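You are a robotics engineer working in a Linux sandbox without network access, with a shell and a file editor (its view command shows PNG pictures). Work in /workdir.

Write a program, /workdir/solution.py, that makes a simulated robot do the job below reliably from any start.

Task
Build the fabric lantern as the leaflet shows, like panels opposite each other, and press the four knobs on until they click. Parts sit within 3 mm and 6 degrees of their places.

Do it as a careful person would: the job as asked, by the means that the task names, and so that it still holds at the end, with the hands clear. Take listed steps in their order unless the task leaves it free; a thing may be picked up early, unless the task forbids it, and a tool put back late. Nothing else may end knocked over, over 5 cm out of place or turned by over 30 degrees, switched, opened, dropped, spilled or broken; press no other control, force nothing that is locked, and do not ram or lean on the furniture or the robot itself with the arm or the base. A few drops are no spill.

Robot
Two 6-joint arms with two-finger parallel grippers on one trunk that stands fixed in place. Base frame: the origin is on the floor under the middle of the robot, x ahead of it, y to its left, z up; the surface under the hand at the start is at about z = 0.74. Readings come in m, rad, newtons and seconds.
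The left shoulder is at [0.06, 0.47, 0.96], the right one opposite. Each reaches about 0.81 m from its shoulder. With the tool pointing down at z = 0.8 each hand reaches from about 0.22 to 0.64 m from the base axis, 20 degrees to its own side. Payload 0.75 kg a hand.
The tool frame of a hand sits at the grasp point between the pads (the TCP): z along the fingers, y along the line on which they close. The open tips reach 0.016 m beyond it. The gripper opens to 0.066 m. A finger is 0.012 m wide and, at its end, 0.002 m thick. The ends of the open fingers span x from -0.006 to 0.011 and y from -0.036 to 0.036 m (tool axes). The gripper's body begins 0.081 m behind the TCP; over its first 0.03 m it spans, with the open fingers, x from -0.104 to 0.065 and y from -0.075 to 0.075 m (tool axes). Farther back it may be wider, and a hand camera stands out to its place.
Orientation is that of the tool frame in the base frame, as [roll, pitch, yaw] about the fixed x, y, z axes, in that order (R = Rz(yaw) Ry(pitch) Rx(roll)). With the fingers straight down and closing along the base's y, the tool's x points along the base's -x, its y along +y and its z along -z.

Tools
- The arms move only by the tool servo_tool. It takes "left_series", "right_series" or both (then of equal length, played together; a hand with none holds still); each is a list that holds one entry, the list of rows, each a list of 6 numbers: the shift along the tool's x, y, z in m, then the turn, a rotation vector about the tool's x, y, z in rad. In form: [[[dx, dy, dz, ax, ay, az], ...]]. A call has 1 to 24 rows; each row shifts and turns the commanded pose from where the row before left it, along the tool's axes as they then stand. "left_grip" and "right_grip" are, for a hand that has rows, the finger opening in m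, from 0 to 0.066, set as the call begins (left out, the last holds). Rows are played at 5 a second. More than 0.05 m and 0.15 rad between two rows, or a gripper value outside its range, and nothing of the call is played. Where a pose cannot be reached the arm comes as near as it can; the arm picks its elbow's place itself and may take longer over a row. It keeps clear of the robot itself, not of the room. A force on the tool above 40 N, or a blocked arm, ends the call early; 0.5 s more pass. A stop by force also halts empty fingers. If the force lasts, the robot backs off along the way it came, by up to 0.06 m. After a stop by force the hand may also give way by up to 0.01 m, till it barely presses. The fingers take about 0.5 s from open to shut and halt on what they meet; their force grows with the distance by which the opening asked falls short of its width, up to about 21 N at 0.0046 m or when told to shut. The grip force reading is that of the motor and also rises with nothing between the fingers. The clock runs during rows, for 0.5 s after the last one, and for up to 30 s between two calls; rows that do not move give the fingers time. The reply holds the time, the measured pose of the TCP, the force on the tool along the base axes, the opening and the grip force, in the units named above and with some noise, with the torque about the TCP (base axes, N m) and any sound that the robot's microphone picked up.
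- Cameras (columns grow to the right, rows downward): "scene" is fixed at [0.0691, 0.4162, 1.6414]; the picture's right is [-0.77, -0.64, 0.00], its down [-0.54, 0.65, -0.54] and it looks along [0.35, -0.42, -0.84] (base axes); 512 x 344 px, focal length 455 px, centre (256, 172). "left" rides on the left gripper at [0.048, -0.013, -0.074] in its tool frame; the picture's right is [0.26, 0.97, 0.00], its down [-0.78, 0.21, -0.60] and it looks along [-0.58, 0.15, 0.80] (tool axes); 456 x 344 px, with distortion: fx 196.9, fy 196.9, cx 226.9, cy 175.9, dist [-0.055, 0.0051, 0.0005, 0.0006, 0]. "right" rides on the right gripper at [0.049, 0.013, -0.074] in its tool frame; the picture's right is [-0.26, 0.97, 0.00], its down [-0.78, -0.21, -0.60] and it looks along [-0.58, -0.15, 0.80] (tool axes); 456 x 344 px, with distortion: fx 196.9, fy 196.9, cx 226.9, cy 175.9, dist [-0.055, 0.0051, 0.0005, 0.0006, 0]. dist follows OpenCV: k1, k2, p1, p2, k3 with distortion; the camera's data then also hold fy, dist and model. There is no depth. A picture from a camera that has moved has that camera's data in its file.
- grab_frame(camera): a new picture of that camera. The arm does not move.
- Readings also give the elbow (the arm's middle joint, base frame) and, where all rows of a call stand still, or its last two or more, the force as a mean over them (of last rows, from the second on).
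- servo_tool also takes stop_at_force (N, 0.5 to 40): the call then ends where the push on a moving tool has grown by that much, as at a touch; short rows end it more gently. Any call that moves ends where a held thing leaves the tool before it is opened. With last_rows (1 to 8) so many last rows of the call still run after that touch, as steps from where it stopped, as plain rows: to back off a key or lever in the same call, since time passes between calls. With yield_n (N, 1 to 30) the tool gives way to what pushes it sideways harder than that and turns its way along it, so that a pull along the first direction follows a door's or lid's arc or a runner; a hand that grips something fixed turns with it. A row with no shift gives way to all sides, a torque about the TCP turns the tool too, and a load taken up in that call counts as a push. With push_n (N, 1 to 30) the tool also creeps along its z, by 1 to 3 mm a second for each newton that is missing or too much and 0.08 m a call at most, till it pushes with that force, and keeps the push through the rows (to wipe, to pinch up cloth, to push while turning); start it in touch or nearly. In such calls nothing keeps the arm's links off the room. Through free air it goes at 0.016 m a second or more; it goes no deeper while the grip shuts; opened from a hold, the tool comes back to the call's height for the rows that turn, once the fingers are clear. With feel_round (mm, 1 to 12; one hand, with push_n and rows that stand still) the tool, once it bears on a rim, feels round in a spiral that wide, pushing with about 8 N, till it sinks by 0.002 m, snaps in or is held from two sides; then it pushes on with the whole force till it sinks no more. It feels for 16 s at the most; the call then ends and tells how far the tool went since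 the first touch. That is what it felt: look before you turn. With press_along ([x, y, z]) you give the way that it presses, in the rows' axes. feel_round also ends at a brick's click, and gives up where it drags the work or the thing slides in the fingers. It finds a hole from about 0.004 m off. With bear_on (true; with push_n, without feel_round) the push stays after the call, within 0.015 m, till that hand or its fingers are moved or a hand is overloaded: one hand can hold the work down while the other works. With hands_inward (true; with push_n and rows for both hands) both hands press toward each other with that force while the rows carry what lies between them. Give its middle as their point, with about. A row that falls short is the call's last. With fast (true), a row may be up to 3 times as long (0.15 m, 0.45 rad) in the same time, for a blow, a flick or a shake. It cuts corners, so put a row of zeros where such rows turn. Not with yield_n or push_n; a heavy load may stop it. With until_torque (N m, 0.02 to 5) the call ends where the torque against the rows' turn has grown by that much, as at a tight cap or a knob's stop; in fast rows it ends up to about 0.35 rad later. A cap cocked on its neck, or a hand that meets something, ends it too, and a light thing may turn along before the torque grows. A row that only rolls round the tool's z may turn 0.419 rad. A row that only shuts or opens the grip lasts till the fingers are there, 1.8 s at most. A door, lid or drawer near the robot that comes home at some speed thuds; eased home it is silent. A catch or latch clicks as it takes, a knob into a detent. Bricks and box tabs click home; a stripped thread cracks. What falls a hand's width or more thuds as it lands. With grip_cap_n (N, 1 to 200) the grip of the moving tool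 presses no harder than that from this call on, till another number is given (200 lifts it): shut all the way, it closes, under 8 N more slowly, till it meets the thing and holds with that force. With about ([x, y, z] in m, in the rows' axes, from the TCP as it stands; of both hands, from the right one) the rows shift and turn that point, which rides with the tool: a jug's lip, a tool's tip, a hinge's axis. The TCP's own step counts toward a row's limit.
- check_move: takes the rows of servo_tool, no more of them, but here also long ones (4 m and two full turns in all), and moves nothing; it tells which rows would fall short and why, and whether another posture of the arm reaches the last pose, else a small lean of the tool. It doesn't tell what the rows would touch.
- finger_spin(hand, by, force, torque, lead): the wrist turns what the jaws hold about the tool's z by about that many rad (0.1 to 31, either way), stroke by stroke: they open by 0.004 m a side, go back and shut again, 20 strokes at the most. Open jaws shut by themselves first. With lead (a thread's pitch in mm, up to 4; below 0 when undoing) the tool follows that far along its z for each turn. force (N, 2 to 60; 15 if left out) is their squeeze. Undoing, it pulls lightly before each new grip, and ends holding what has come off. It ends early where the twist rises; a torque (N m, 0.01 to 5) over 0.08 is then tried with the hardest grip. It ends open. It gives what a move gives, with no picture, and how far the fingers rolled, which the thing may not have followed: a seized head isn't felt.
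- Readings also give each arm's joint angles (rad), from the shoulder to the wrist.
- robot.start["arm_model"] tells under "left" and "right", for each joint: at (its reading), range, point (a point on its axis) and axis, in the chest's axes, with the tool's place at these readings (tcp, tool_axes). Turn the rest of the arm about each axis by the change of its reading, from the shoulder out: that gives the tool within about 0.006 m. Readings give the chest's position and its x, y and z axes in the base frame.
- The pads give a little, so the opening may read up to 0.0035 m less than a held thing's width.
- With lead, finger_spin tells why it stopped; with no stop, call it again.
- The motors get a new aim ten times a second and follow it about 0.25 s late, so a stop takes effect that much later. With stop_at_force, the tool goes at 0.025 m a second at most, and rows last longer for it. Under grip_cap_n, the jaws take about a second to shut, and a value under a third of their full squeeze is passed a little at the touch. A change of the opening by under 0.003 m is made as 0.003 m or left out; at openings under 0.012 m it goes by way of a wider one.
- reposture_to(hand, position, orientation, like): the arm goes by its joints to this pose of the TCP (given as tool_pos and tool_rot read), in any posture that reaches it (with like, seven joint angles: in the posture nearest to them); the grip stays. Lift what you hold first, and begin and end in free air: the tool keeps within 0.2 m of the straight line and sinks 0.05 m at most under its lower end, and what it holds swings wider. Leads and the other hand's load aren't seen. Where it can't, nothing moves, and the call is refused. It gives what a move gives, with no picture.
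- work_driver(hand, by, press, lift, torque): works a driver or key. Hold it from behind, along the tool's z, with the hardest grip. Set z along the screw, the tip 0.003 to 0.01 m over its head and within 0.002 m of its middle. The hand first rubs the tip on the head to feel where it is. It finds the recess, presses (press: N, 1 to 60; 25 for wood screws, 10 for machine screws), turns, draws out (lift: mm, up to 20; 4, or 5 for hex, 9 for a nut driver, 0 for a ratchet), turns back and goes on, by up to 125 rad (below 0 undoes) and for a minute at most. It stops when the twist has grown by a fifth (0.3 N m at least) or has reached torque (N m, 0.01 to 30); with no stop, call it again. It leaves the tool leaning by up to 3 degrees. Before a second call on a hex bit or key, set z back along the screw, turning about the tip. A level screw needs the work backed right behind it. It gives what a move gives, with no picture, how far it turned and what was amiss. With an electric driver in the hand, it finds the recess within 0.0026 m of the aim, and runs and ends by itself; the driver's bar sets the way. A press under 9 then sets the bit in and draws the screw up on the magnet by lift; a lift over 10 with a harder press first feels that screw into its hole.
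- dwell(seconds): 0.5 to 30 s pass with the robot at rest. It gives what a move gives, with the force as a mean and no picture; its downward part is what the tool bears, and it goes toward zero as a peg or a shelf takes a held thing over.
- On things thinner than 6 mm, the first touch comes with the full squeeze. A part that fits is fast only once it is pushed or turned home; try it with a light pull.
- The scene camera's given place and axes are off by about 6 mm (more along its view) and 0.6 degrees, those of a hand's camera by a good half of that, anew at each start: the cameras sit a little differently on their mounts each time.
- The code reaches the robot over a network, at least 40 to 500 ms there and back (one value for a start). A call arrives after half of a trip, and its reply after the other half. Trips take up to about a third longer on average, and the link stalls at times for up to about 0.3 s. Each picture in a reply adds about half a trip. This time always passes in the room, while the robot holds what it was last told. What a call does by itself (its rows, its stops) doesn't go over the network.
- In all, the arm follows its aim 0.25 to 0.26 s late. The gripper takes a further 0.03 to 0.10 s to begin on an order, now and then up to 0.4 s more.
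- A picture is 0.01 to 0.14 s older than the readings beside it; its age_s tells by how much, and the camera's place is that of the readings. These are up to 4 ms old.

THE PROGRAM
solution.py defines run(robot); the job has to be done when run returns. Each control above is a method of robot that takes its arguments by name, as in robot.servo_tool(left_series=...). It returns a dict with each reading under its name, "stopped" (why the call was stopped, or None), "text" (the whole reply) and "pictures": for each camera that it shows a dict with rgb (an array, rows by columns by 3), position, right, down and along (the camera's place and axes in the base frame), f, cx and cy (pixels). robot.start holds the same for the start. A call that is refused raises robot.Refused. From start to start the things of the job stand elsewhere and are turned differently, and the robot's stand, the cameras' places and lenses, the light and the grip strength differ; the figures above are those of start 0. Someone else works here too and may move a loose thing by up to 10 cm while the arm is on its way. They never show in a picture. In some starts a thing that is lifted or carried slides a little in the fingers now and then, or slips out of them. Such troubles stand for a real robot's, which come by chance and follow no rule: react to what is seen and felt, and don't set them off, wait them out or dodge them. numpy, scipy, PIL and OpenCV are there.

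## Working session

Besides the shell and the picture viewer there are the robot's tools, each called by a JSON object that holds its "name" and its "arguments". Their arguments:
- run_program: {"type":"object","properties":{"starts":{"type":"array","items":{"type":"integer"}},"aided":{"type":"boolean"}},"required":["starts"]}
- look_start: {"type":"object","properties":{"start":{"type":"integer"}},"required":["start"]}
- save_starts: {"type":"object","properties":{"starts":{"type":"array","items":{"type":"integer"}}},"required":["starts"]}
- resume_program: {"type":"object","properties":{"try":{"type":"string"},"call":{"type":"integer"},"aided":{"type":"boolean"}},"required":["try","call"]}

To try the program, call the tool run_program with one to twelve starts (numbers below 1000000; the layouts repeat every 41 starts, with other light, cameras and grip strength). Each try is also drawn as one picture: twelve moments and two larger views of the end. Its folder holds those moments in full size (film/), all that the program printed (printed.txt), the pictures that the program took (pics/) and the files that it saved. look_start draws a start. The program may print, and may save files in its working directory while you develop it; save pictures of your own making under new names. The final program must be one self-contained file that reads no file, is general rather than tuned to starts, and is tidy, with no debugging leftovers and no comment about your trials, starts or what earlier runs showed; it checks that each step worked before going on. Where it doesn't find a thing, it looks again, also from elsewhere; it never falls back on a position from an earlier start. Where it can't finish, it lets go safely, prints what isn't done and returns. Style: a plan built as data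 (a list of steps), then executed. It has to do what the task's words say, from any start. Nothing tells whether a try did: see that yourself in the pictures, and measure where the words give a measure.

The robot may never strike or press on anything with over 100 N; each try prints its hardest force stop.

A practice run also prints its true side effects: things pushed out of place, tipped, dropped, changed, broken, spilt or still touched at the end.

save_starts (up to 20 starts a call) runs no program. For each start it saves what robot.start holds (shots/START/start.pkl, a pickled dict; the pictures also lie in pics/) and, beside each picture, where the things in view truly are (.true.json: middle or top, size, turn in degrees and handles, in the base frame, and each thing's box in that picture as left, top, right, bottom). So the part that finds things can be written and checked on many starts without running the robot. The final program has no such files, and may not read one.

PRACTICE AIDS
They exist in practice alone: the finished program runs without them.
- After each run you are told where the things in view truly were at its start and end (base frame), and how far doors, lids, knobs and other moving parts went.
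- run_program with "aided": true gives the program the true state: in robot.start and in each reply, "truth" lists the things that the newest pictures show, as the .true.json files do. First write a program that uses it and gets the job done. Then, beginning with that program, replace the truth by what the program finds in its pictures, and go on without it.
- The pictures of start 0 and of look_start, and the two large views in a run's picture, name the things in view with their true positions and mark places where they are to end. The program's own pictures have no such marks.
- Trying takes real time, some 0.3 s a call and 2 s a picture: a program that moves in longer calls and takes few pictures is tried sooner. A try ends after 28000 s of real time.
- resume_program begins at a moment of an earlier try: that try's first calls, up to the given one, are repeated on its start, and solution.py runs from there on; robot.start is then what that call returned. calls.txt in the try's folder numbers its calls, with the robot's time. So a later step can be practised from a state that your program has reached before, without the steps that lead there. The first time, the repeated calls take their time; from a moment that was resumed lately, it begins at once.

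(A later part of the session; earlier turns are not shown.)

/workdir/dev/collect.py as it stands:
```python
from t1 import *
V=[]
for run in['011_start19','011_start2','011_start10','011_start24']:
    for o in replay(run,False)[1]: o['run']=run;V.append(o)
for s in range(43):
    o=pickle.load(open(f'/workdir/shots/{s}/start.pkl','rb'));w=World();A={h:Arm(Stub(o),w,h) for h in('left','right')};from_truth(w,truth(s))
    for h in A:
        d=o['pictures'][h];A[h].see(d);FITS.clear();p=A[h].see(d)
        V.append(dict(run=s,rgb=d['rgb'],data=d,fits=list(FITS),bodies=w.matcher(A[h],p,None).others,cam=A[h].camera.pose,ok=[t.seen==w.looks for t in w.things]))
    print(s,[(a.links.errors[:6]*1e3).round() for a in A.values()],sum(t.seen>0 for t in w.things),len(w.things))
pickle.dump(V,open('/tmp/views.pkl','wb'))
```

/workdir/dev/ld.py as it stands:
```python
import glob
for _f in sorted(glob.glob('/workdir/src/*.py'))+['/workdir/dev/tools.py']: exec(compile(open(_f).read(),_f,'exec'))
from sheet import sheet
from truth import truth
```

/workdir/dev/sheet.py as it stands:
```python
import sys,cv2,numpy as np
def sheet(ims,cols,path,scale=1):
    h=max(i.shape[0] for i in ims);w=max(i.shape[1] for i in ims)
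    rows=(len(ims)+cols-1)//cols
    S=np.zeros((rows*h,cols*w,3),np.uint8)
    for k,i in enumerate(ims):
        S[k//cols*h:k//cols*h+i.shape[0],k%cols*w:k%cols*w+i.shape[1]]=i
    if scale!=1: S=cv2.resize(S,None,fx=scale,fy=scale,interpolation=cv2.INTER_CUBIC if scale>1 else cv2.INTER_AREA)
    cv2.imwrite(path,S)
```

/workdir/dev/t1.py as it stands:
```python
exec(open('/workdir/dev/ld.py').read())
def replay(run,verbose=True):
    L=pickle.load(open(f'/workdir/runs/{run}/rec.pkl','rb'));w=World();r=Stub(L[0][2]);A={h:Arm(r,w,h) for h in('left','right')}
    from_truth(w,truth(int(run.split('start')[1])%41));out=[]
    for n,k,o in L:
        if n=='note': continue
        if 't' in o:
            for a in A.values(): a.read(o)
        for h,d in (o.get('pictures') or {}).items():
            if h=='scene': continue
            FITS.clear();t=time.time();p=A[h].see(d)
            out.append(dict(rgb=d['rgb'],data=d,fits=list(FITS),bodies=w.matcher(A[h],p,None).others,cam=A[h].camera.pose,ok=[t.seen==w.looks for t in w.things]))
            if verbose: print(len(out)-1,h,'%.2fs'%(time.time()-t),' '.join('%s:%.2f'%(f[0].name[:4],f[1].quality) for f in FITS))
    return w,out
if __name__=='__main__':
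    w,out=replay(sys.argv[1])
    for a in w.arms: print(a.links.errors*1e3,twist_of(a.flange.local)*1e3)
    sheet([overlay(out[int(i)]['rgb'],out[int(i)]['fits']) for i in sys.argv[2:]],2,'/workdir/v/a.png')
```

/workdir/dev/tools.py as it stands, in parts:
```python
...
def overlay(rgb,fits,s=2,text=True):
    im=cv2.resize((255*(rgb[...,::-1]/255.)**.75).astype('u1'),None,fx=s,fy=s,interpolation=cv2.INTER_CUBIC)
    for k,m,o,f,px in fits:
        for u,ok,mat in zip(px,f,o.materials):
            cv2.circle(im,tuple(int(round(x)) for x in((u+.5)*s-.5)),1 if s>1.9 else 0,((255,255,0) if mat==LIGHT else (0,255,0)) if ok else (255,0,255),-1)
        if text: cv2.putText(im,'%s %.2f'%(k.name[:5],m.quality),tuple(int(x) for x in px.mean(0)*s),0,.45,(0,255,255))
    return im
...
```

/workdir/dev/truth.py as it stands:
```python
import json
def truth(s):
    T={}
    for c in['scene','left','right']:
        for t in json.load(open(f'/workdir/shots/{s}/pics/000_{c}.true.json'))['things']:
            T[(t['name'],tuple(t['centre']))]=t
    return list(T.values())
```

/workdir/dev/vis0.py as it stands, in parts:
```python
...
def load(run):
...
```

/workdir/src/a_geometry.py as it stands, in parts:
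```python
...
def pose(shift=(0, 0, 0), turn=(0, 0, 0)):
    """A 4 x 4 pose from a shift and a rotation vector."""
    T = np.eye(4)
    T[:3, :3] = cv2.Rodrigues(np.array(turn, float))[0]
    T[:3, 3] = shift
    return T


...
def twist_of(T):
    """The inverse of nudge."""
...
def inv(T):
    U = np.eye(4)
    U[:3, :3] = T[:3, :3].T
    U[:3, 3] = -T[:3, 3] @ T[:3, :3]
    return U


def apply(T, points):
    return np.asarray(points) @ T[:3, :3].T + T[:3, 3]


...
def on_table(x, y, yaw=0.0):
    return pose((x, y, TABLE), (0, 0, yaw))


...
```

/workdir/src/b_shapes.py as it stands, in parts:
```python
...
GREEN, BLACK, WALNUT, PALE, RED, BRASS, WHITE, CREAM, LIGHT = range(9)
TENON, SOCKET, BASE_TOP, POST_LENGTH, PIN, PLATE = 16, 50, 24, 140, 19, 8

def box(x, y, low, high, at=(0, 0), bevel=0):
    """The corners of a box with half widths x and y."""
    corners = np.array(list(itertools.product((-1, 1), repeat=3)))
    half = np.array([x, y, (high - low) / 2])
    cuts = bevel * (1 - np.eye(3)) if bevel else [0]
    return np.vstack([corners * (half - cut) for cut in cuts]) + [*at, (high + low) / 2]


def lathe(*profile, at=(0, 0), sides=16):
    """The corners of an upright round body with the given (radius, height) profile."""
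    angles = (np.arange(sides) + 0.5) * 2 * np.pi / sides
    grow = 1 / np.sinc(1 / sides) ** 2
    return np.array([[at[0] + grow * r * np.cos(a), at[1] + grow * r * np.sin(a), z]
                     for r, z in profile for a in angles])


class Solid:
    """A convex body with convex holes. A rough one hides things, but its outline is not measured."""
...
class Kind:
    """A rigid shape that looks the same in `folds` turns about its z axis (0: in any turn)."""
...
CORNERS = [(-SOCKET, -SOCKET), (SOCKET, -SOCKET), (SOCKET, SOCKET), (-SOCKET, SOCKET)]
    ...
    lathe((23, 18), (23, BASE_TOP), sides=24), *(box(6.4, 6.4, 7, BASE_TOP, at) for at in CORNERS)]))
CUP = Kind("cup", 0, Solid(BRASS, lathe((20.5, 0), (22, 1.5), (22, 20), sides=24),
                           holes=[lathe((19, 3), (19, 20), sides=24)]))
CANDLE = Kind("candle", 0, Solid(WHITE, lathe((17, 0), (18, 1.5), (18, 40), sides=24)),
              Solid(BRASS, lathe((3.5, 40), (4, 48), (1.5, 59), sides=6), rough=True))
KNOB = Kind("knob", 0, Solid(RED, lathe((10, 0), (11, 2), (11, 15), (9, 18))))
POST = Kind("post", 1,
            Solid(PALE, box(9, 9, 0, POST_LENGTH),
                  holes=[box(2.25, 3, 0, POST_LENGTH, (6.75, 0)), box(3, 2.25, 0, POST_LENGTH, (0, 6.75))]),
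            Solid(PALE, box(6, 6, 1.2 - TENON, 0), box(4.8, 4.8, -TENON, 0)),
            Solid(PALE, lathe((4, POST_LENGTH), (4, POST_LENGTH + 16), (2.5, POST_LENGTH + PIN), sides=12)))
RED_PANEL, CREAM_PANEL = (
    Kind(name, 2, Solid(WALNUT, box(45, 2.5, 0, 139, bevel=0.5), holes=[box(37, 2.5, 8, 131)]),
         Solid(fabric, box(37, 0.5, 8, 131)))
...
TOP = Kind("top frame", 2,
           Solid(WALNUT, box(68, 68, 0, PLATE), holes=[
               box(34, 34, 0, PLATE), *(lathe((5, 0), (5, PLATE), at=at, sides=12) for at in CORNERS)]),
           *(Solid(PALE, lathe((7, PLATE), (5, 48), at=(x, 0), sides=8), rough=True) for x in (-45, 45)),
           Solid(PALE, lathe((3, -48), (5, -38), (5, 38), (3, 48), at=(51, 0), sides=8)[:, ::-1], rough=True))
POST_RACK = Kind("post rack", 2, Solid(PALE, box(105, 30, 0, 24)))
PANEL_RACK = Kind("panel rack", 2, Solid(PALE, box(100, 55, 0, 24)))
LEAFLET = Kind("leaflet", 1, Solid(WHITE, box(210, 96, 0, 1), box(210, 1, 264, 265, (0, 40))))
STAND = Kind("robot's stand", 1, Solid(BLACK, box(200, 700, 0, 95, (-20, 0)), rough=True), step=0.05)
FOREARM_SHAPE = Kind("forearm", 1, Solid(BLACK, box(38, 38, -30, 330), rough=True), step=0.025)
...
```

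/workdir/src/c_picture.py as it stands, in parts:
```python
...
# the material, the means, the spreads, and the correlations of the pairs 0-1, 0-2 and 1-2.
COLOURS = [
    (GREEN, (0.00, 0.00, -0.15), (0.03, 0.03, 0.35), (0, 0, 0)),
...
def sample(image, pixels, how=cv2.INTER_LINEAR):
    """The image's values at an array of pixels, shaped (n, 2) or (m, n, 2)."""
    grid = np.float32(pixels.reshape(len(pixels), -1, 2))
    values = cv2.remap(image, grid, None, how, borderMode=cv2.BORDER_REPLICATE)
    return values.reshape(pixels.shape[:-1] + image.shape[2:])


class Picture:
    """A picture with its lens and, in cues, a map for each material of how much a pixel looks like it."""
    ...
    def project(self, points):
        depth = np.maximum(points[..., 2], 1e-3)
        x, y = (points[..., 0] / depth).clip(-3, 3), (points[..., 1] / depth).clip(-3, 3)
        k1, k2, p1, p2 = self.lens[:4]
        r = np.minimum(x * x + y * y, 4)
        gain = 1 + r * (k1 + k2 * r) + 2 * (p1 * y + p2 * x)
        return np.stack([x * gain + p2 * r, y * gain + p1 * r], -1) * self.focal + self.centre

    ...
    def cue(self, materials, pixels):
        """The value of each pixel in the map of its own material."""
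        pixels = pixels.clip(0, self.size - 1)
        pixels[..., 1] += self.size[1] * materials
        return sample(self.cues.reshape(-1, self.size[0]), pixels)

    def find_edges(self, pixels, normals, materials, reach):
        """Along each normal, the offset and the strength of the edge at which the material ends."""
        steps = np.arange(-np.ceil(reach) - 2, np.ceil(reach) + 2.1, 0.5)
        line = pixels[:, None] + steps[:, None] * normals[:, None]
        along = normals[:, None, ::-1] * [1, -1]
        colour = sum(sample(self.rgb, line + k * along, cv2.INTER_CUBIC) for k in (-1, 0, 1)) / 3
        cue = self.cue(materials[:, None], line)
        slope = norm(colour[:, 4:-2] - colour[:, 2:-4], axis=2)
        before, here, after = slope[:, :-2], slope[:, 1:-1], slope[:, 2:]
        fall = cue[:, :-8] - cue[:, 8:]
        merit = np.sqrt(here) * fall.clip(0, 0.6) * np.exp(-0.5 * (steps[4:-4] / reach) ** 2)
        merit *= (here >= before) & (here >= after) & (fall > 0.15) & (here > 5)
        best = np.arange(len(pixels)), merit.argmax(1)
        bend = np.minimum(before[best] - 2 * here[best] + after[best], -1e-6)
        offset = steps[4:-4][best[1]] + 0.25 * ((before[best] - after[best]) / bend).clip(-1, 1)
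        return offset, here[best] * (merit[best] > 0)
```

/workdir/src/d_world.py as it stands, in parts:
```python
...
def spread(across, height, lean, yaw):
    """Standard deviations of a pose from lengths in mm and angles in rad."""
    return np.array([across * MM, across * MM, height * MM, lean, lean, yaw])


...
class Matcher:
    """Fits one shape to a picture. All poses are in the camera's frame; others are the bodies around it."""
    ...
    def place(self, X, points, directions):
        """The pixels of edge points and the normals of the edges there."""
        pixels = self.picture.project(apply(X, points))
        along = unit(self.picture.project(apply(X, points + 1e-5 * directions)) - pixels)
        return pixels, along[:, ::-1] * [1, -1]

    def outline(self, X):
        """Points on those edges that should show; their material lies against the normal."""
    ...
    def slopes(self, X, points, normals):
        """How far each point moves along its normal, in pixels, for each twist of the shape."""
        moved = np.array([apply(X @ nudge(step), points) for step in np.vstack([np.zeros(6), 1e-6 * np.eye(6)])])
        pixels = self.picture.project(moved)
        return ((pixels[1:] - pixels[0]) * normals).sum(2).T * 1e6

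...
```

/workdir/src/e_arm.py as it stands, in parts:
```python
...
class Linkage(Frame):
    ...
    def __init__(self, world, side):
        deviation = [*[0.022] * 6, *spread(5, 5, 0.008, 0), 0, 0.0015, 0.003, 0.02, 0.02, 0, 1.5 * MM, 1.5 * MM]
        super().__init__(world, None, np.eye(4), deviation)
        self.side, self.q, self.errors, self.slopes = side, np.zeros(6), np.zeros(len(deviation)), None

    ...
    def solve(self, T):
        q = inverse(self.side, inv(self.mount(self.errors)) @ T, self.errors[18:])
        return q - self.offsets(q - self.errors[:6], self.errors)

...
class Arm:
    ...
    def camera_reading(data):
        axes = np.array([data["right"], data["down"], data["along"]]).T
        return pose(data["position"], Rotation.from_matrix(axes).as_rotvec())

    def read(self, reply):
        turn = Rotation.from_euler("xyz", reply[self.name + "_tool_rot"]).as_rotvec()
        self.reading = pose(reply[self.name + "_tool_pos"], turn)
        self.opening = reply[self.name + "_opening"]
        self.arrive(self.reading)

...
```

```bash
cd /workdir; python - <<'E'
s=open('src/c_picture.py').read()
a=s.index('COLOURS = [')+12;b=s.index(']\nLENS')
s=s[:a]+''.join(l for l in open('/tmp/col.txt') if l[0]!='#')+s[b:]
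s=s.replace("""        fall = cue[:, :-8] - cue[:, 8:]
""","""        green = sample(self.cues[GREEN], line) * (materials[:, None] != LIGHT)
        fall = np.maximum(cue[:, :-8] - cue[:, 8:], (green[:, 8:] - green[:, :-8]) * (cue.max(1)[:, None] > 0.3))
""")
open('src/c_picture.py','w').write(s)
E
sed -i 's/deviation = \[\*\[0.022\] \* 6,/deviation = [*[0.02] * 3, *[0.045] * 3,/' src/e_arm.py
sed -i 's/box(34, 34, 0, PLATE)/box(37, 37, 0, PLATE)/' src/b_shapes.py
cat > dev/dims.py <<'E'
from t1 import *
from scipy.spatial import cKDTree
V=pickle.load(open('/tmp/views.pkl','rb'))
M={'base':(lambda w,h,r,s,b:[Solid(WALNUT,box(w,w,0,h,bevel=b),holes=[lathe((r,18),(r,h),sides=24),*(box(s,s,7,h,at) for at in CORNERS)])],[68,24,23,6.4,.3]),
'cup':(lambda r,h,i,c:[Solid(BRASS,lathe((r-c,0),(r,c),(r,h),sides=24),holes=[lathe((i,3),(i,h),sides=24)])],[22,20,19,1.5]),
'candle':(lambda r,h,c:[Solid(WHITE,lathe((r-c,0),(r,c),(r,h),sides=24)),CANDLE.solids[1]],[18,40,1.2]),
'knob':(lambda r,h,a,b:[Solid(RED,lathe((r-a,0),(r,3),(r,h-3),(r-b,h)))],[11,18,1,1]),
'top frame':(lambda w,h,i,r:[Solid(WALNUT,box(w,w,0,h),holes=[box(i,i,0,h),*(lathe((r,0),(r,h),at=at,sides=12) for at in CORNERS)]),*TOP.solids[1:]],[68,8,37,5]),
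'post':(lambda w,h,g,d,r,p,t:[Solid(PALE,box(w,w,0,h),holes=[box(d/2,g,0,h,(w-d/2,0)),box(g,d/2,0,h,(0,w-d/2))]),POST.solids[1],Solid(PALE,lathe((r,h),(r,p),(t,159),sides=12))],[9,140,3,4.5,4,155,2.5]),
'panel':(lambda w,t,h,f,g,b:[Solid(WALNUT,box(w,t,0,h,bevel=b),holes=[box(w-f,t,g,h-g)]),Solid(FAB,box(w-f,.5,g,h-g))],[45,2.5,139,8,8,.5]),
'post rack':(lambda a,b,h:[Solid(PALE,box(a,b,0,h))],[105,30,24]),'panel rack':(lambda a,b,h:[Solid(PALE,box(a,b,0,h))],[100,55,24])}
ims=[]
for nm in sys.argv[1:] or M:
    f,x=M[nm];x=np.array(x,float);C=[]
    for v in V:
        for i,ok in enumerate(v['ok']):
            b=v['bodies'][i]
            if b.kind.name.endswith(nm):
                m=[f_[1] for f_ in v['fits'] if f_[0].name==b.kind.name and norm(f_[1].pose[:3,3]-b.pose[:3,3])<.002]
                if m and m[0].share>.5 and m[0].quality>.45: C.append((norm(apply(b.pose,b.kind.middle)),v,i))
    C=sorted(C,key=lambda c:c[0])[:30];C=[(Picture(v['data'],np.array([135,152,130])),v,i) for _,v,i in C];X={}
    for it in range(5):
        A=np.eye(len(x))*.5;g=np.zeros(len(x));Q=[];R=[];KS={}
        for FAB in(RED,CREAM): KS[FAB]=[Kind(nm,1,*f(*(x+e))) for e in np.vstack([0*x,.002*np.eye(len(x))])]
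        for n,(p,v,i) in enumerate(C):
            b=v['bodies'][i];ks=KS[CREAM if 'cream' in b.kind.name else RED];oth=v['bodies'][:i]+v['bodies'][i+1:];upw=v['cam'][2,:3]
            S=np.diag(spread(1,.5,.004,.01*(b.kind.folds>0)+1e-6)**2);mt=Matcher(p,upw,ks[0],oth);FITS.clear();m=mt.fit(b.pose,S)
            if not m: continue
            o=mt.outline(m.pose);px,nr=mt.place(m.pose,*o[:2]);d,st=p.find_edges(px,nr,o.materials,3 if it<2 else 1.5);J=[]
            for k in ks[1:]:
                P=Matcher(p,upw,k,oth).outline(m.pose).points;ds,j=cKDTree(P).query(o.points);J.append(((p.project(apply(m.pose,P[j]))-px)*nr).sum(1)/.002*(ds<1e-5))
            J=np.array(J).T;B=mt.slopes(m.pose,o.points,nr);w=st**2/(st**2+225)/(1+(d/(2 if it<2 else .6))**2)**2*4
            Pi=np.linalg.inv(S);Z=np.linalg.inv(B.T*w@B+Pi);JB=J.T*w@B
            A+=J.T*w@J-JB@Z@JB.T;g+=J.T@(w*d)-JB@Z@(B.T@(w*d)-Pi@twist_of(inv(b.pose)@m.pose));Q.append(m.quality);R.append(np.median(abs(d[st>0])))
            if it==4 and n in(0,2,5):
                c=px.mean(0);r=int(max(20,abs(px-c).max()*1.15));sc=max(2,int(170/r));im=overlay(v['rgb'],FITS,sc,False);ims.append(cv2.resize(cv2.getRectSubPix(im,(2*r*sc,2*r*sc),tuple(c*sc)),(300,300),interpolation=cv2.INTER_AREA))
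        x=np.maximum(x+np.linalg.solve(A,g),.05)
    print(nm,x,np.sqrt(np.diag(np.linalg.inv(A))),'q %.2f res %.2f'%(np.mean(Q),np.mean(R)))
sheet(ims,6,'/workdir/v/a.png')
E
cd dev; export OMP_NUM_THREADS=1; python collect.py >/dev/null; time python dims.py
```

```text
base [68.21 23.01 22.99  6.38  0.55] [0.04 0.07 0.03 0.02 0.07] q 0.96 res 0.14
cup [22.07 20.37 18.65  2.45] [0.04 0.23 0.04 0.28] q 0.83 res 0.15
candle [17.77 38.45  1.85] [0.03 0.19 0.3 ] q 0.89 res 0.14
knob [10.63 14.45  0.61  0.63] [0.04 0.14 0.12 0.04] q 0.93 res 0.22
top frame [68.    8.64 37.03  4.69] [0.03 0.07 0.03 0.03] q 0.90 res 0.16
post [  8.85 140.17   2.99   4.3    3.99 155.64   2.75] [0.04 0.49 0.02 0.06 0.09 0.56 0.21] q 0.73 res 0.19
panel [ 45.31   2.42 139.87   7.76   7.61   1.17] [0.16 0.01 0.36 0.06 0.09 0.07] q 0.86 res 0.14
post rack [104.79  29.85  23.97] [0.09 0.03 0.11] q 0.98 res 0.10
panel rack [99.99 55.07 24.07] [0.1  0.07 0.07] q 0.95 res 0.11
real	0m39.173s
user	0m38.590s
sys	0m0.620s
```

View /workdir/v/a.png

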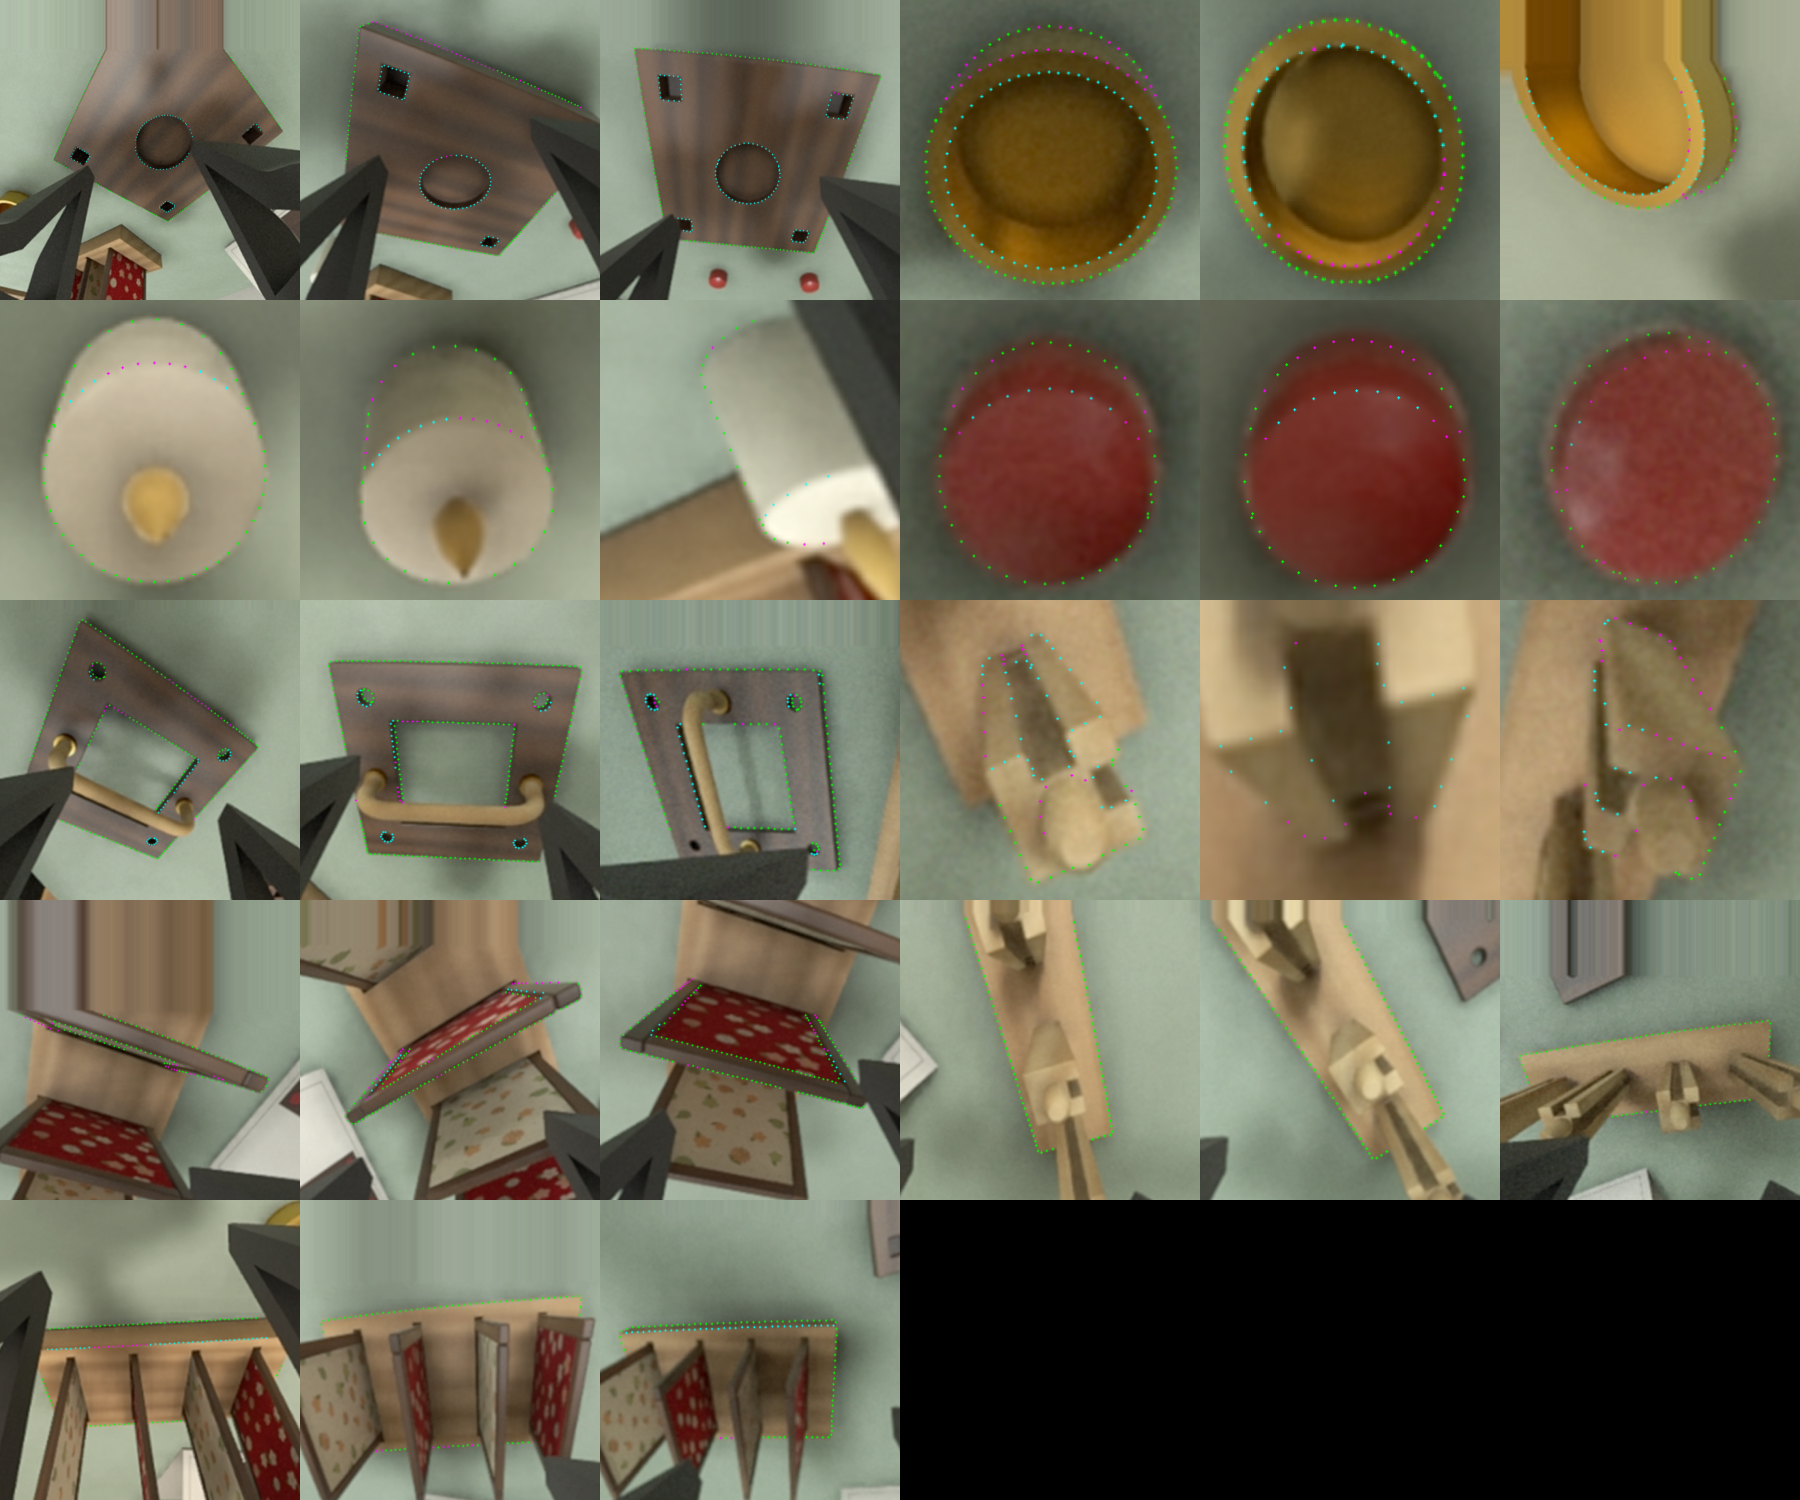

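```bash
cd /workdir; python - <<'E'
s=open('src/b_shapes.py').read()
s=s.replace("lathe((20.5, 0), (22, 1.5), (22, 20), sides=24)","lathe((20, 0), (22, 2), (22, 20), sides=24)").replace("(19, 3), (19, 20)","(18.7, 3), (18.7, 20)")
s=s.replace("lathe((17, 0), (18, 1.5), (18, 40), sides=24)","lathe((16, 0), (17.9, 2), (17.9, 38.5), sides=24)").replace("(3.5, 40), (4, 48), (1.5, 59)","(2, 38.5), (5, 46), (1, 59)")
s=s.replace("lathe((10, 0), (11, 2), (11, 15), (9, 18))","lathe((10, 0), (10.8, 2), (10.8, 14), (6, 17), (1, 18)),\n                             holes=[lathe((4.5, 0), (4.5, 12), sides=8)]")
s=s.replace("bevel=0.5","bevel=0.8").replace("lathe((5, 0), (5, PLATE)","lathe((4.7, 0), (4.7, PLATE)").replace("POST_LENGTH + 16), (2.5","POST_LENGTH + 15.5), (2.6")
open('src/b_shapes.py','w').write(s)
s=open('dev/dims.py').read()
s=s.replace("'knob':(lambda r,h,a,b:[Solid(RED,lathe((r-a,0),(r,3),(r,h-3),(r-b,h)))],[11,18,1,1])","'knob':(lambda r,h,a,b:[Solid(RED,lathe((r-a,0),(r,2),(r,h),(6,b),(1,18)))],[11,14,1,17])")
s=s.replace("'post rack':","""'frame':(lambda x,r,h,r2:[TOP.solids[0],*(Solid(PALE,lathe((r,13),(r,36),at=(k*x,0),sides=12)) for k in(-1,1)),Solid(PALE,lathe((r2,-34),(r2,34),at=(h,0),sides=12)[:,::-1])],[50,5,51,5]),
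'post rack':""")
open('dev/dims.py','w').write(s)
E
cd dev; export OMP_NUM_THREADS=1; python dims.py knob frame; cp ../v/a.png ../v/b.png
cat > /tmp/a.py <<'E'
exec(open('/workdir/dev/ld.py').read())
ims=[]
for s in (5,11,0,14):
    o=pickle.load(open(f'/workdir/shots/{s}/start.pkl','rb'));d=o['pictures']['scene'];d['dist']=[0]*5;p=Picture(d,np.array([135,152,130]));t=[t for t in truth(s) if t['name']=='leaflet']
    if not t: continue
    t=t[0];print(t)
    X=inv(Arm.camera_reading(d))@on_table(*t['centre'][:2],np.radians(t['yaw']));im=overlay(d['rgb'],[],2)
    for u in p.project(apply(X,LEAFLET.points)): cv2.circle(im,tuple(int(x) for x in u*2),1,(255,0,255),-1)
    ims.append(im)
sheet(ims,2,'/workdir/v/a.png',.8)
print(np.array([[*t['centre'][:2],t['yaw']] for s in range(41) for t in truth(s) if t['name']=='leaflet']).T)
E
python /tmp/a.py
```

```text
knob [10.4  14.75  2.31 17.64] [0.04 0.13 0.21 0.16] q 0.96 res 0.21
frame [49.19  5.57 48.87  4.82] [0.07 0.05 0.11 0.03] q 0.83 res 0.20
{'name': 'leaflet', 'centre': [0.727, -0.043, 0.873], 'size': [0.42, 0.193, 0.265], 'yaw': -100.0, 'tilt': 0, 'foot_top_z': [0.74, 1.005], 'box': [208, 203, 405, 366]}
[[   0.73]
 [  -0.04]
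 [-100.  ]]
```

View /workdir/v/a.png

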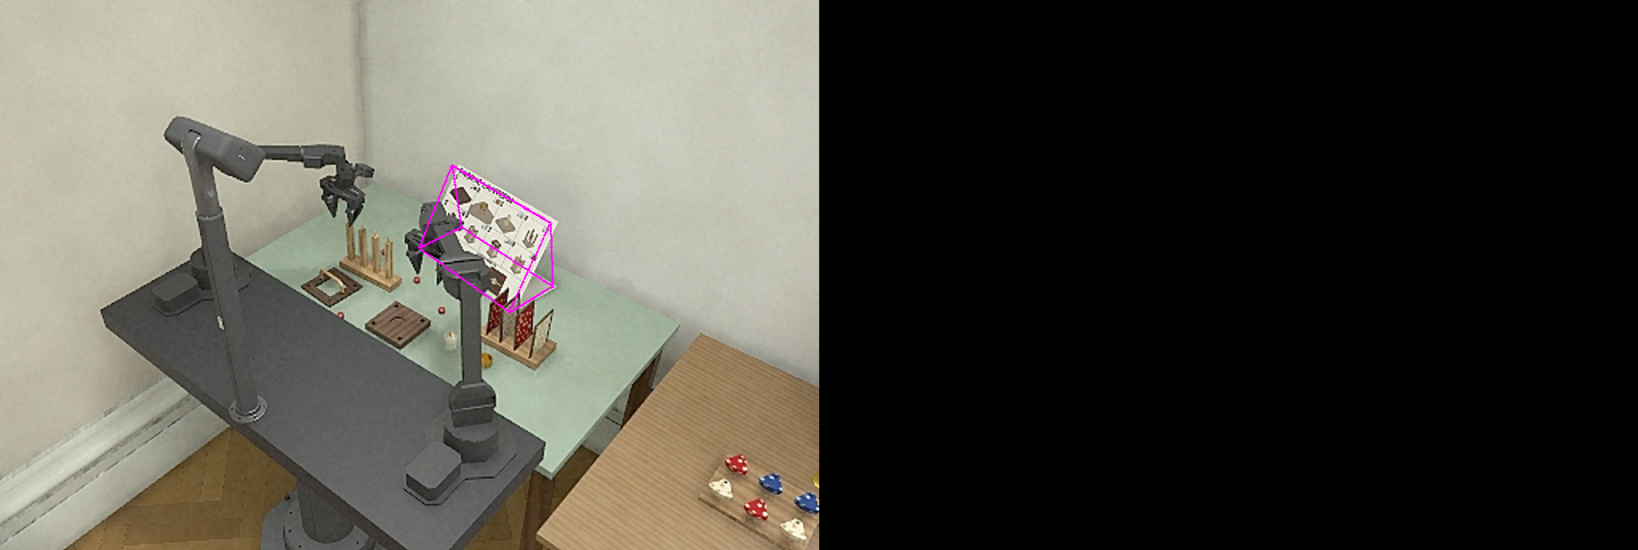

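```bash
cd /workdir; python - <<'E'
s=open('src/b_shapes.py').read()
a=s.index("           *(Solid(PALE, lathe((7, PLATE)");b=s.index("POST_RACK =")
s=s[:a]+'''           Solid(PALE, lathe((4.9, -36), (4.9, 36), at=(HANDLE, 0), sides=12)[:, ::-1]),
           *(Solid(PALE, lathe((9, PLATE), (6, 46), at=(50 * end, 0), sides=8),
                   box(6, 5, 45, 56, (42 * end, 0)), rough=True) for end in (-1, 1)))
'''+s[b:]
s=s.replace("PIN, PLATE = 16, 50, 24, 140, 19, 8","PIN, PLATE, HANDLE = 16, 50, 24, 140, 19, 8, 50")
s=s.replace('Solid(WHITE, box(210, 96, 0, 1), box(210, 1, 264, 265, (0, 40))))','Solid(WHITE, box(210, 1, 0, 1, (0, -95)), box(210, 1, 264, 265, (0, 57))),\n               Solid(WHITE, box(200, 90, 0, 1, (0, 6)), box(200, 1, 240, 241, (0, 57)), rough=True), step=0.02)')
s=s.replace("box(200, 700, 0, 95, (-20, 0))","box(200, 620, 40, 112, (-10, 0))")
open('src/b_shapes.py','w').write(s)
E
cat > /tmp/a.py <<'E'
exec(open('/workdir/dev/ld.py').read())
ims=[]
V=pickle.load(open('runs/011_start19/rec.pkl','rb'));P=[o['pictures'][k['camera']]['rgb'] for n,k,o in V if n=='grab_frame' and k['camera']!='scene']
def crop(rgb,x,y,w,s=500):
    im=cv2.getRectSubPix(np.ascontiguousarray(rgb[...,::-1]),(w,w),(x,y));return cv2.resize(im,(s,s),interpolation=cv2.INTER_CUBIC)[::-1,::-1]
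sheet([crop(P[19],300,240,200),crop(P[29],250,190,120),crop(P[30],90,200,180)],3,'v/a.png')
E
python /tmp/a.py
```

```text
(no output)
```

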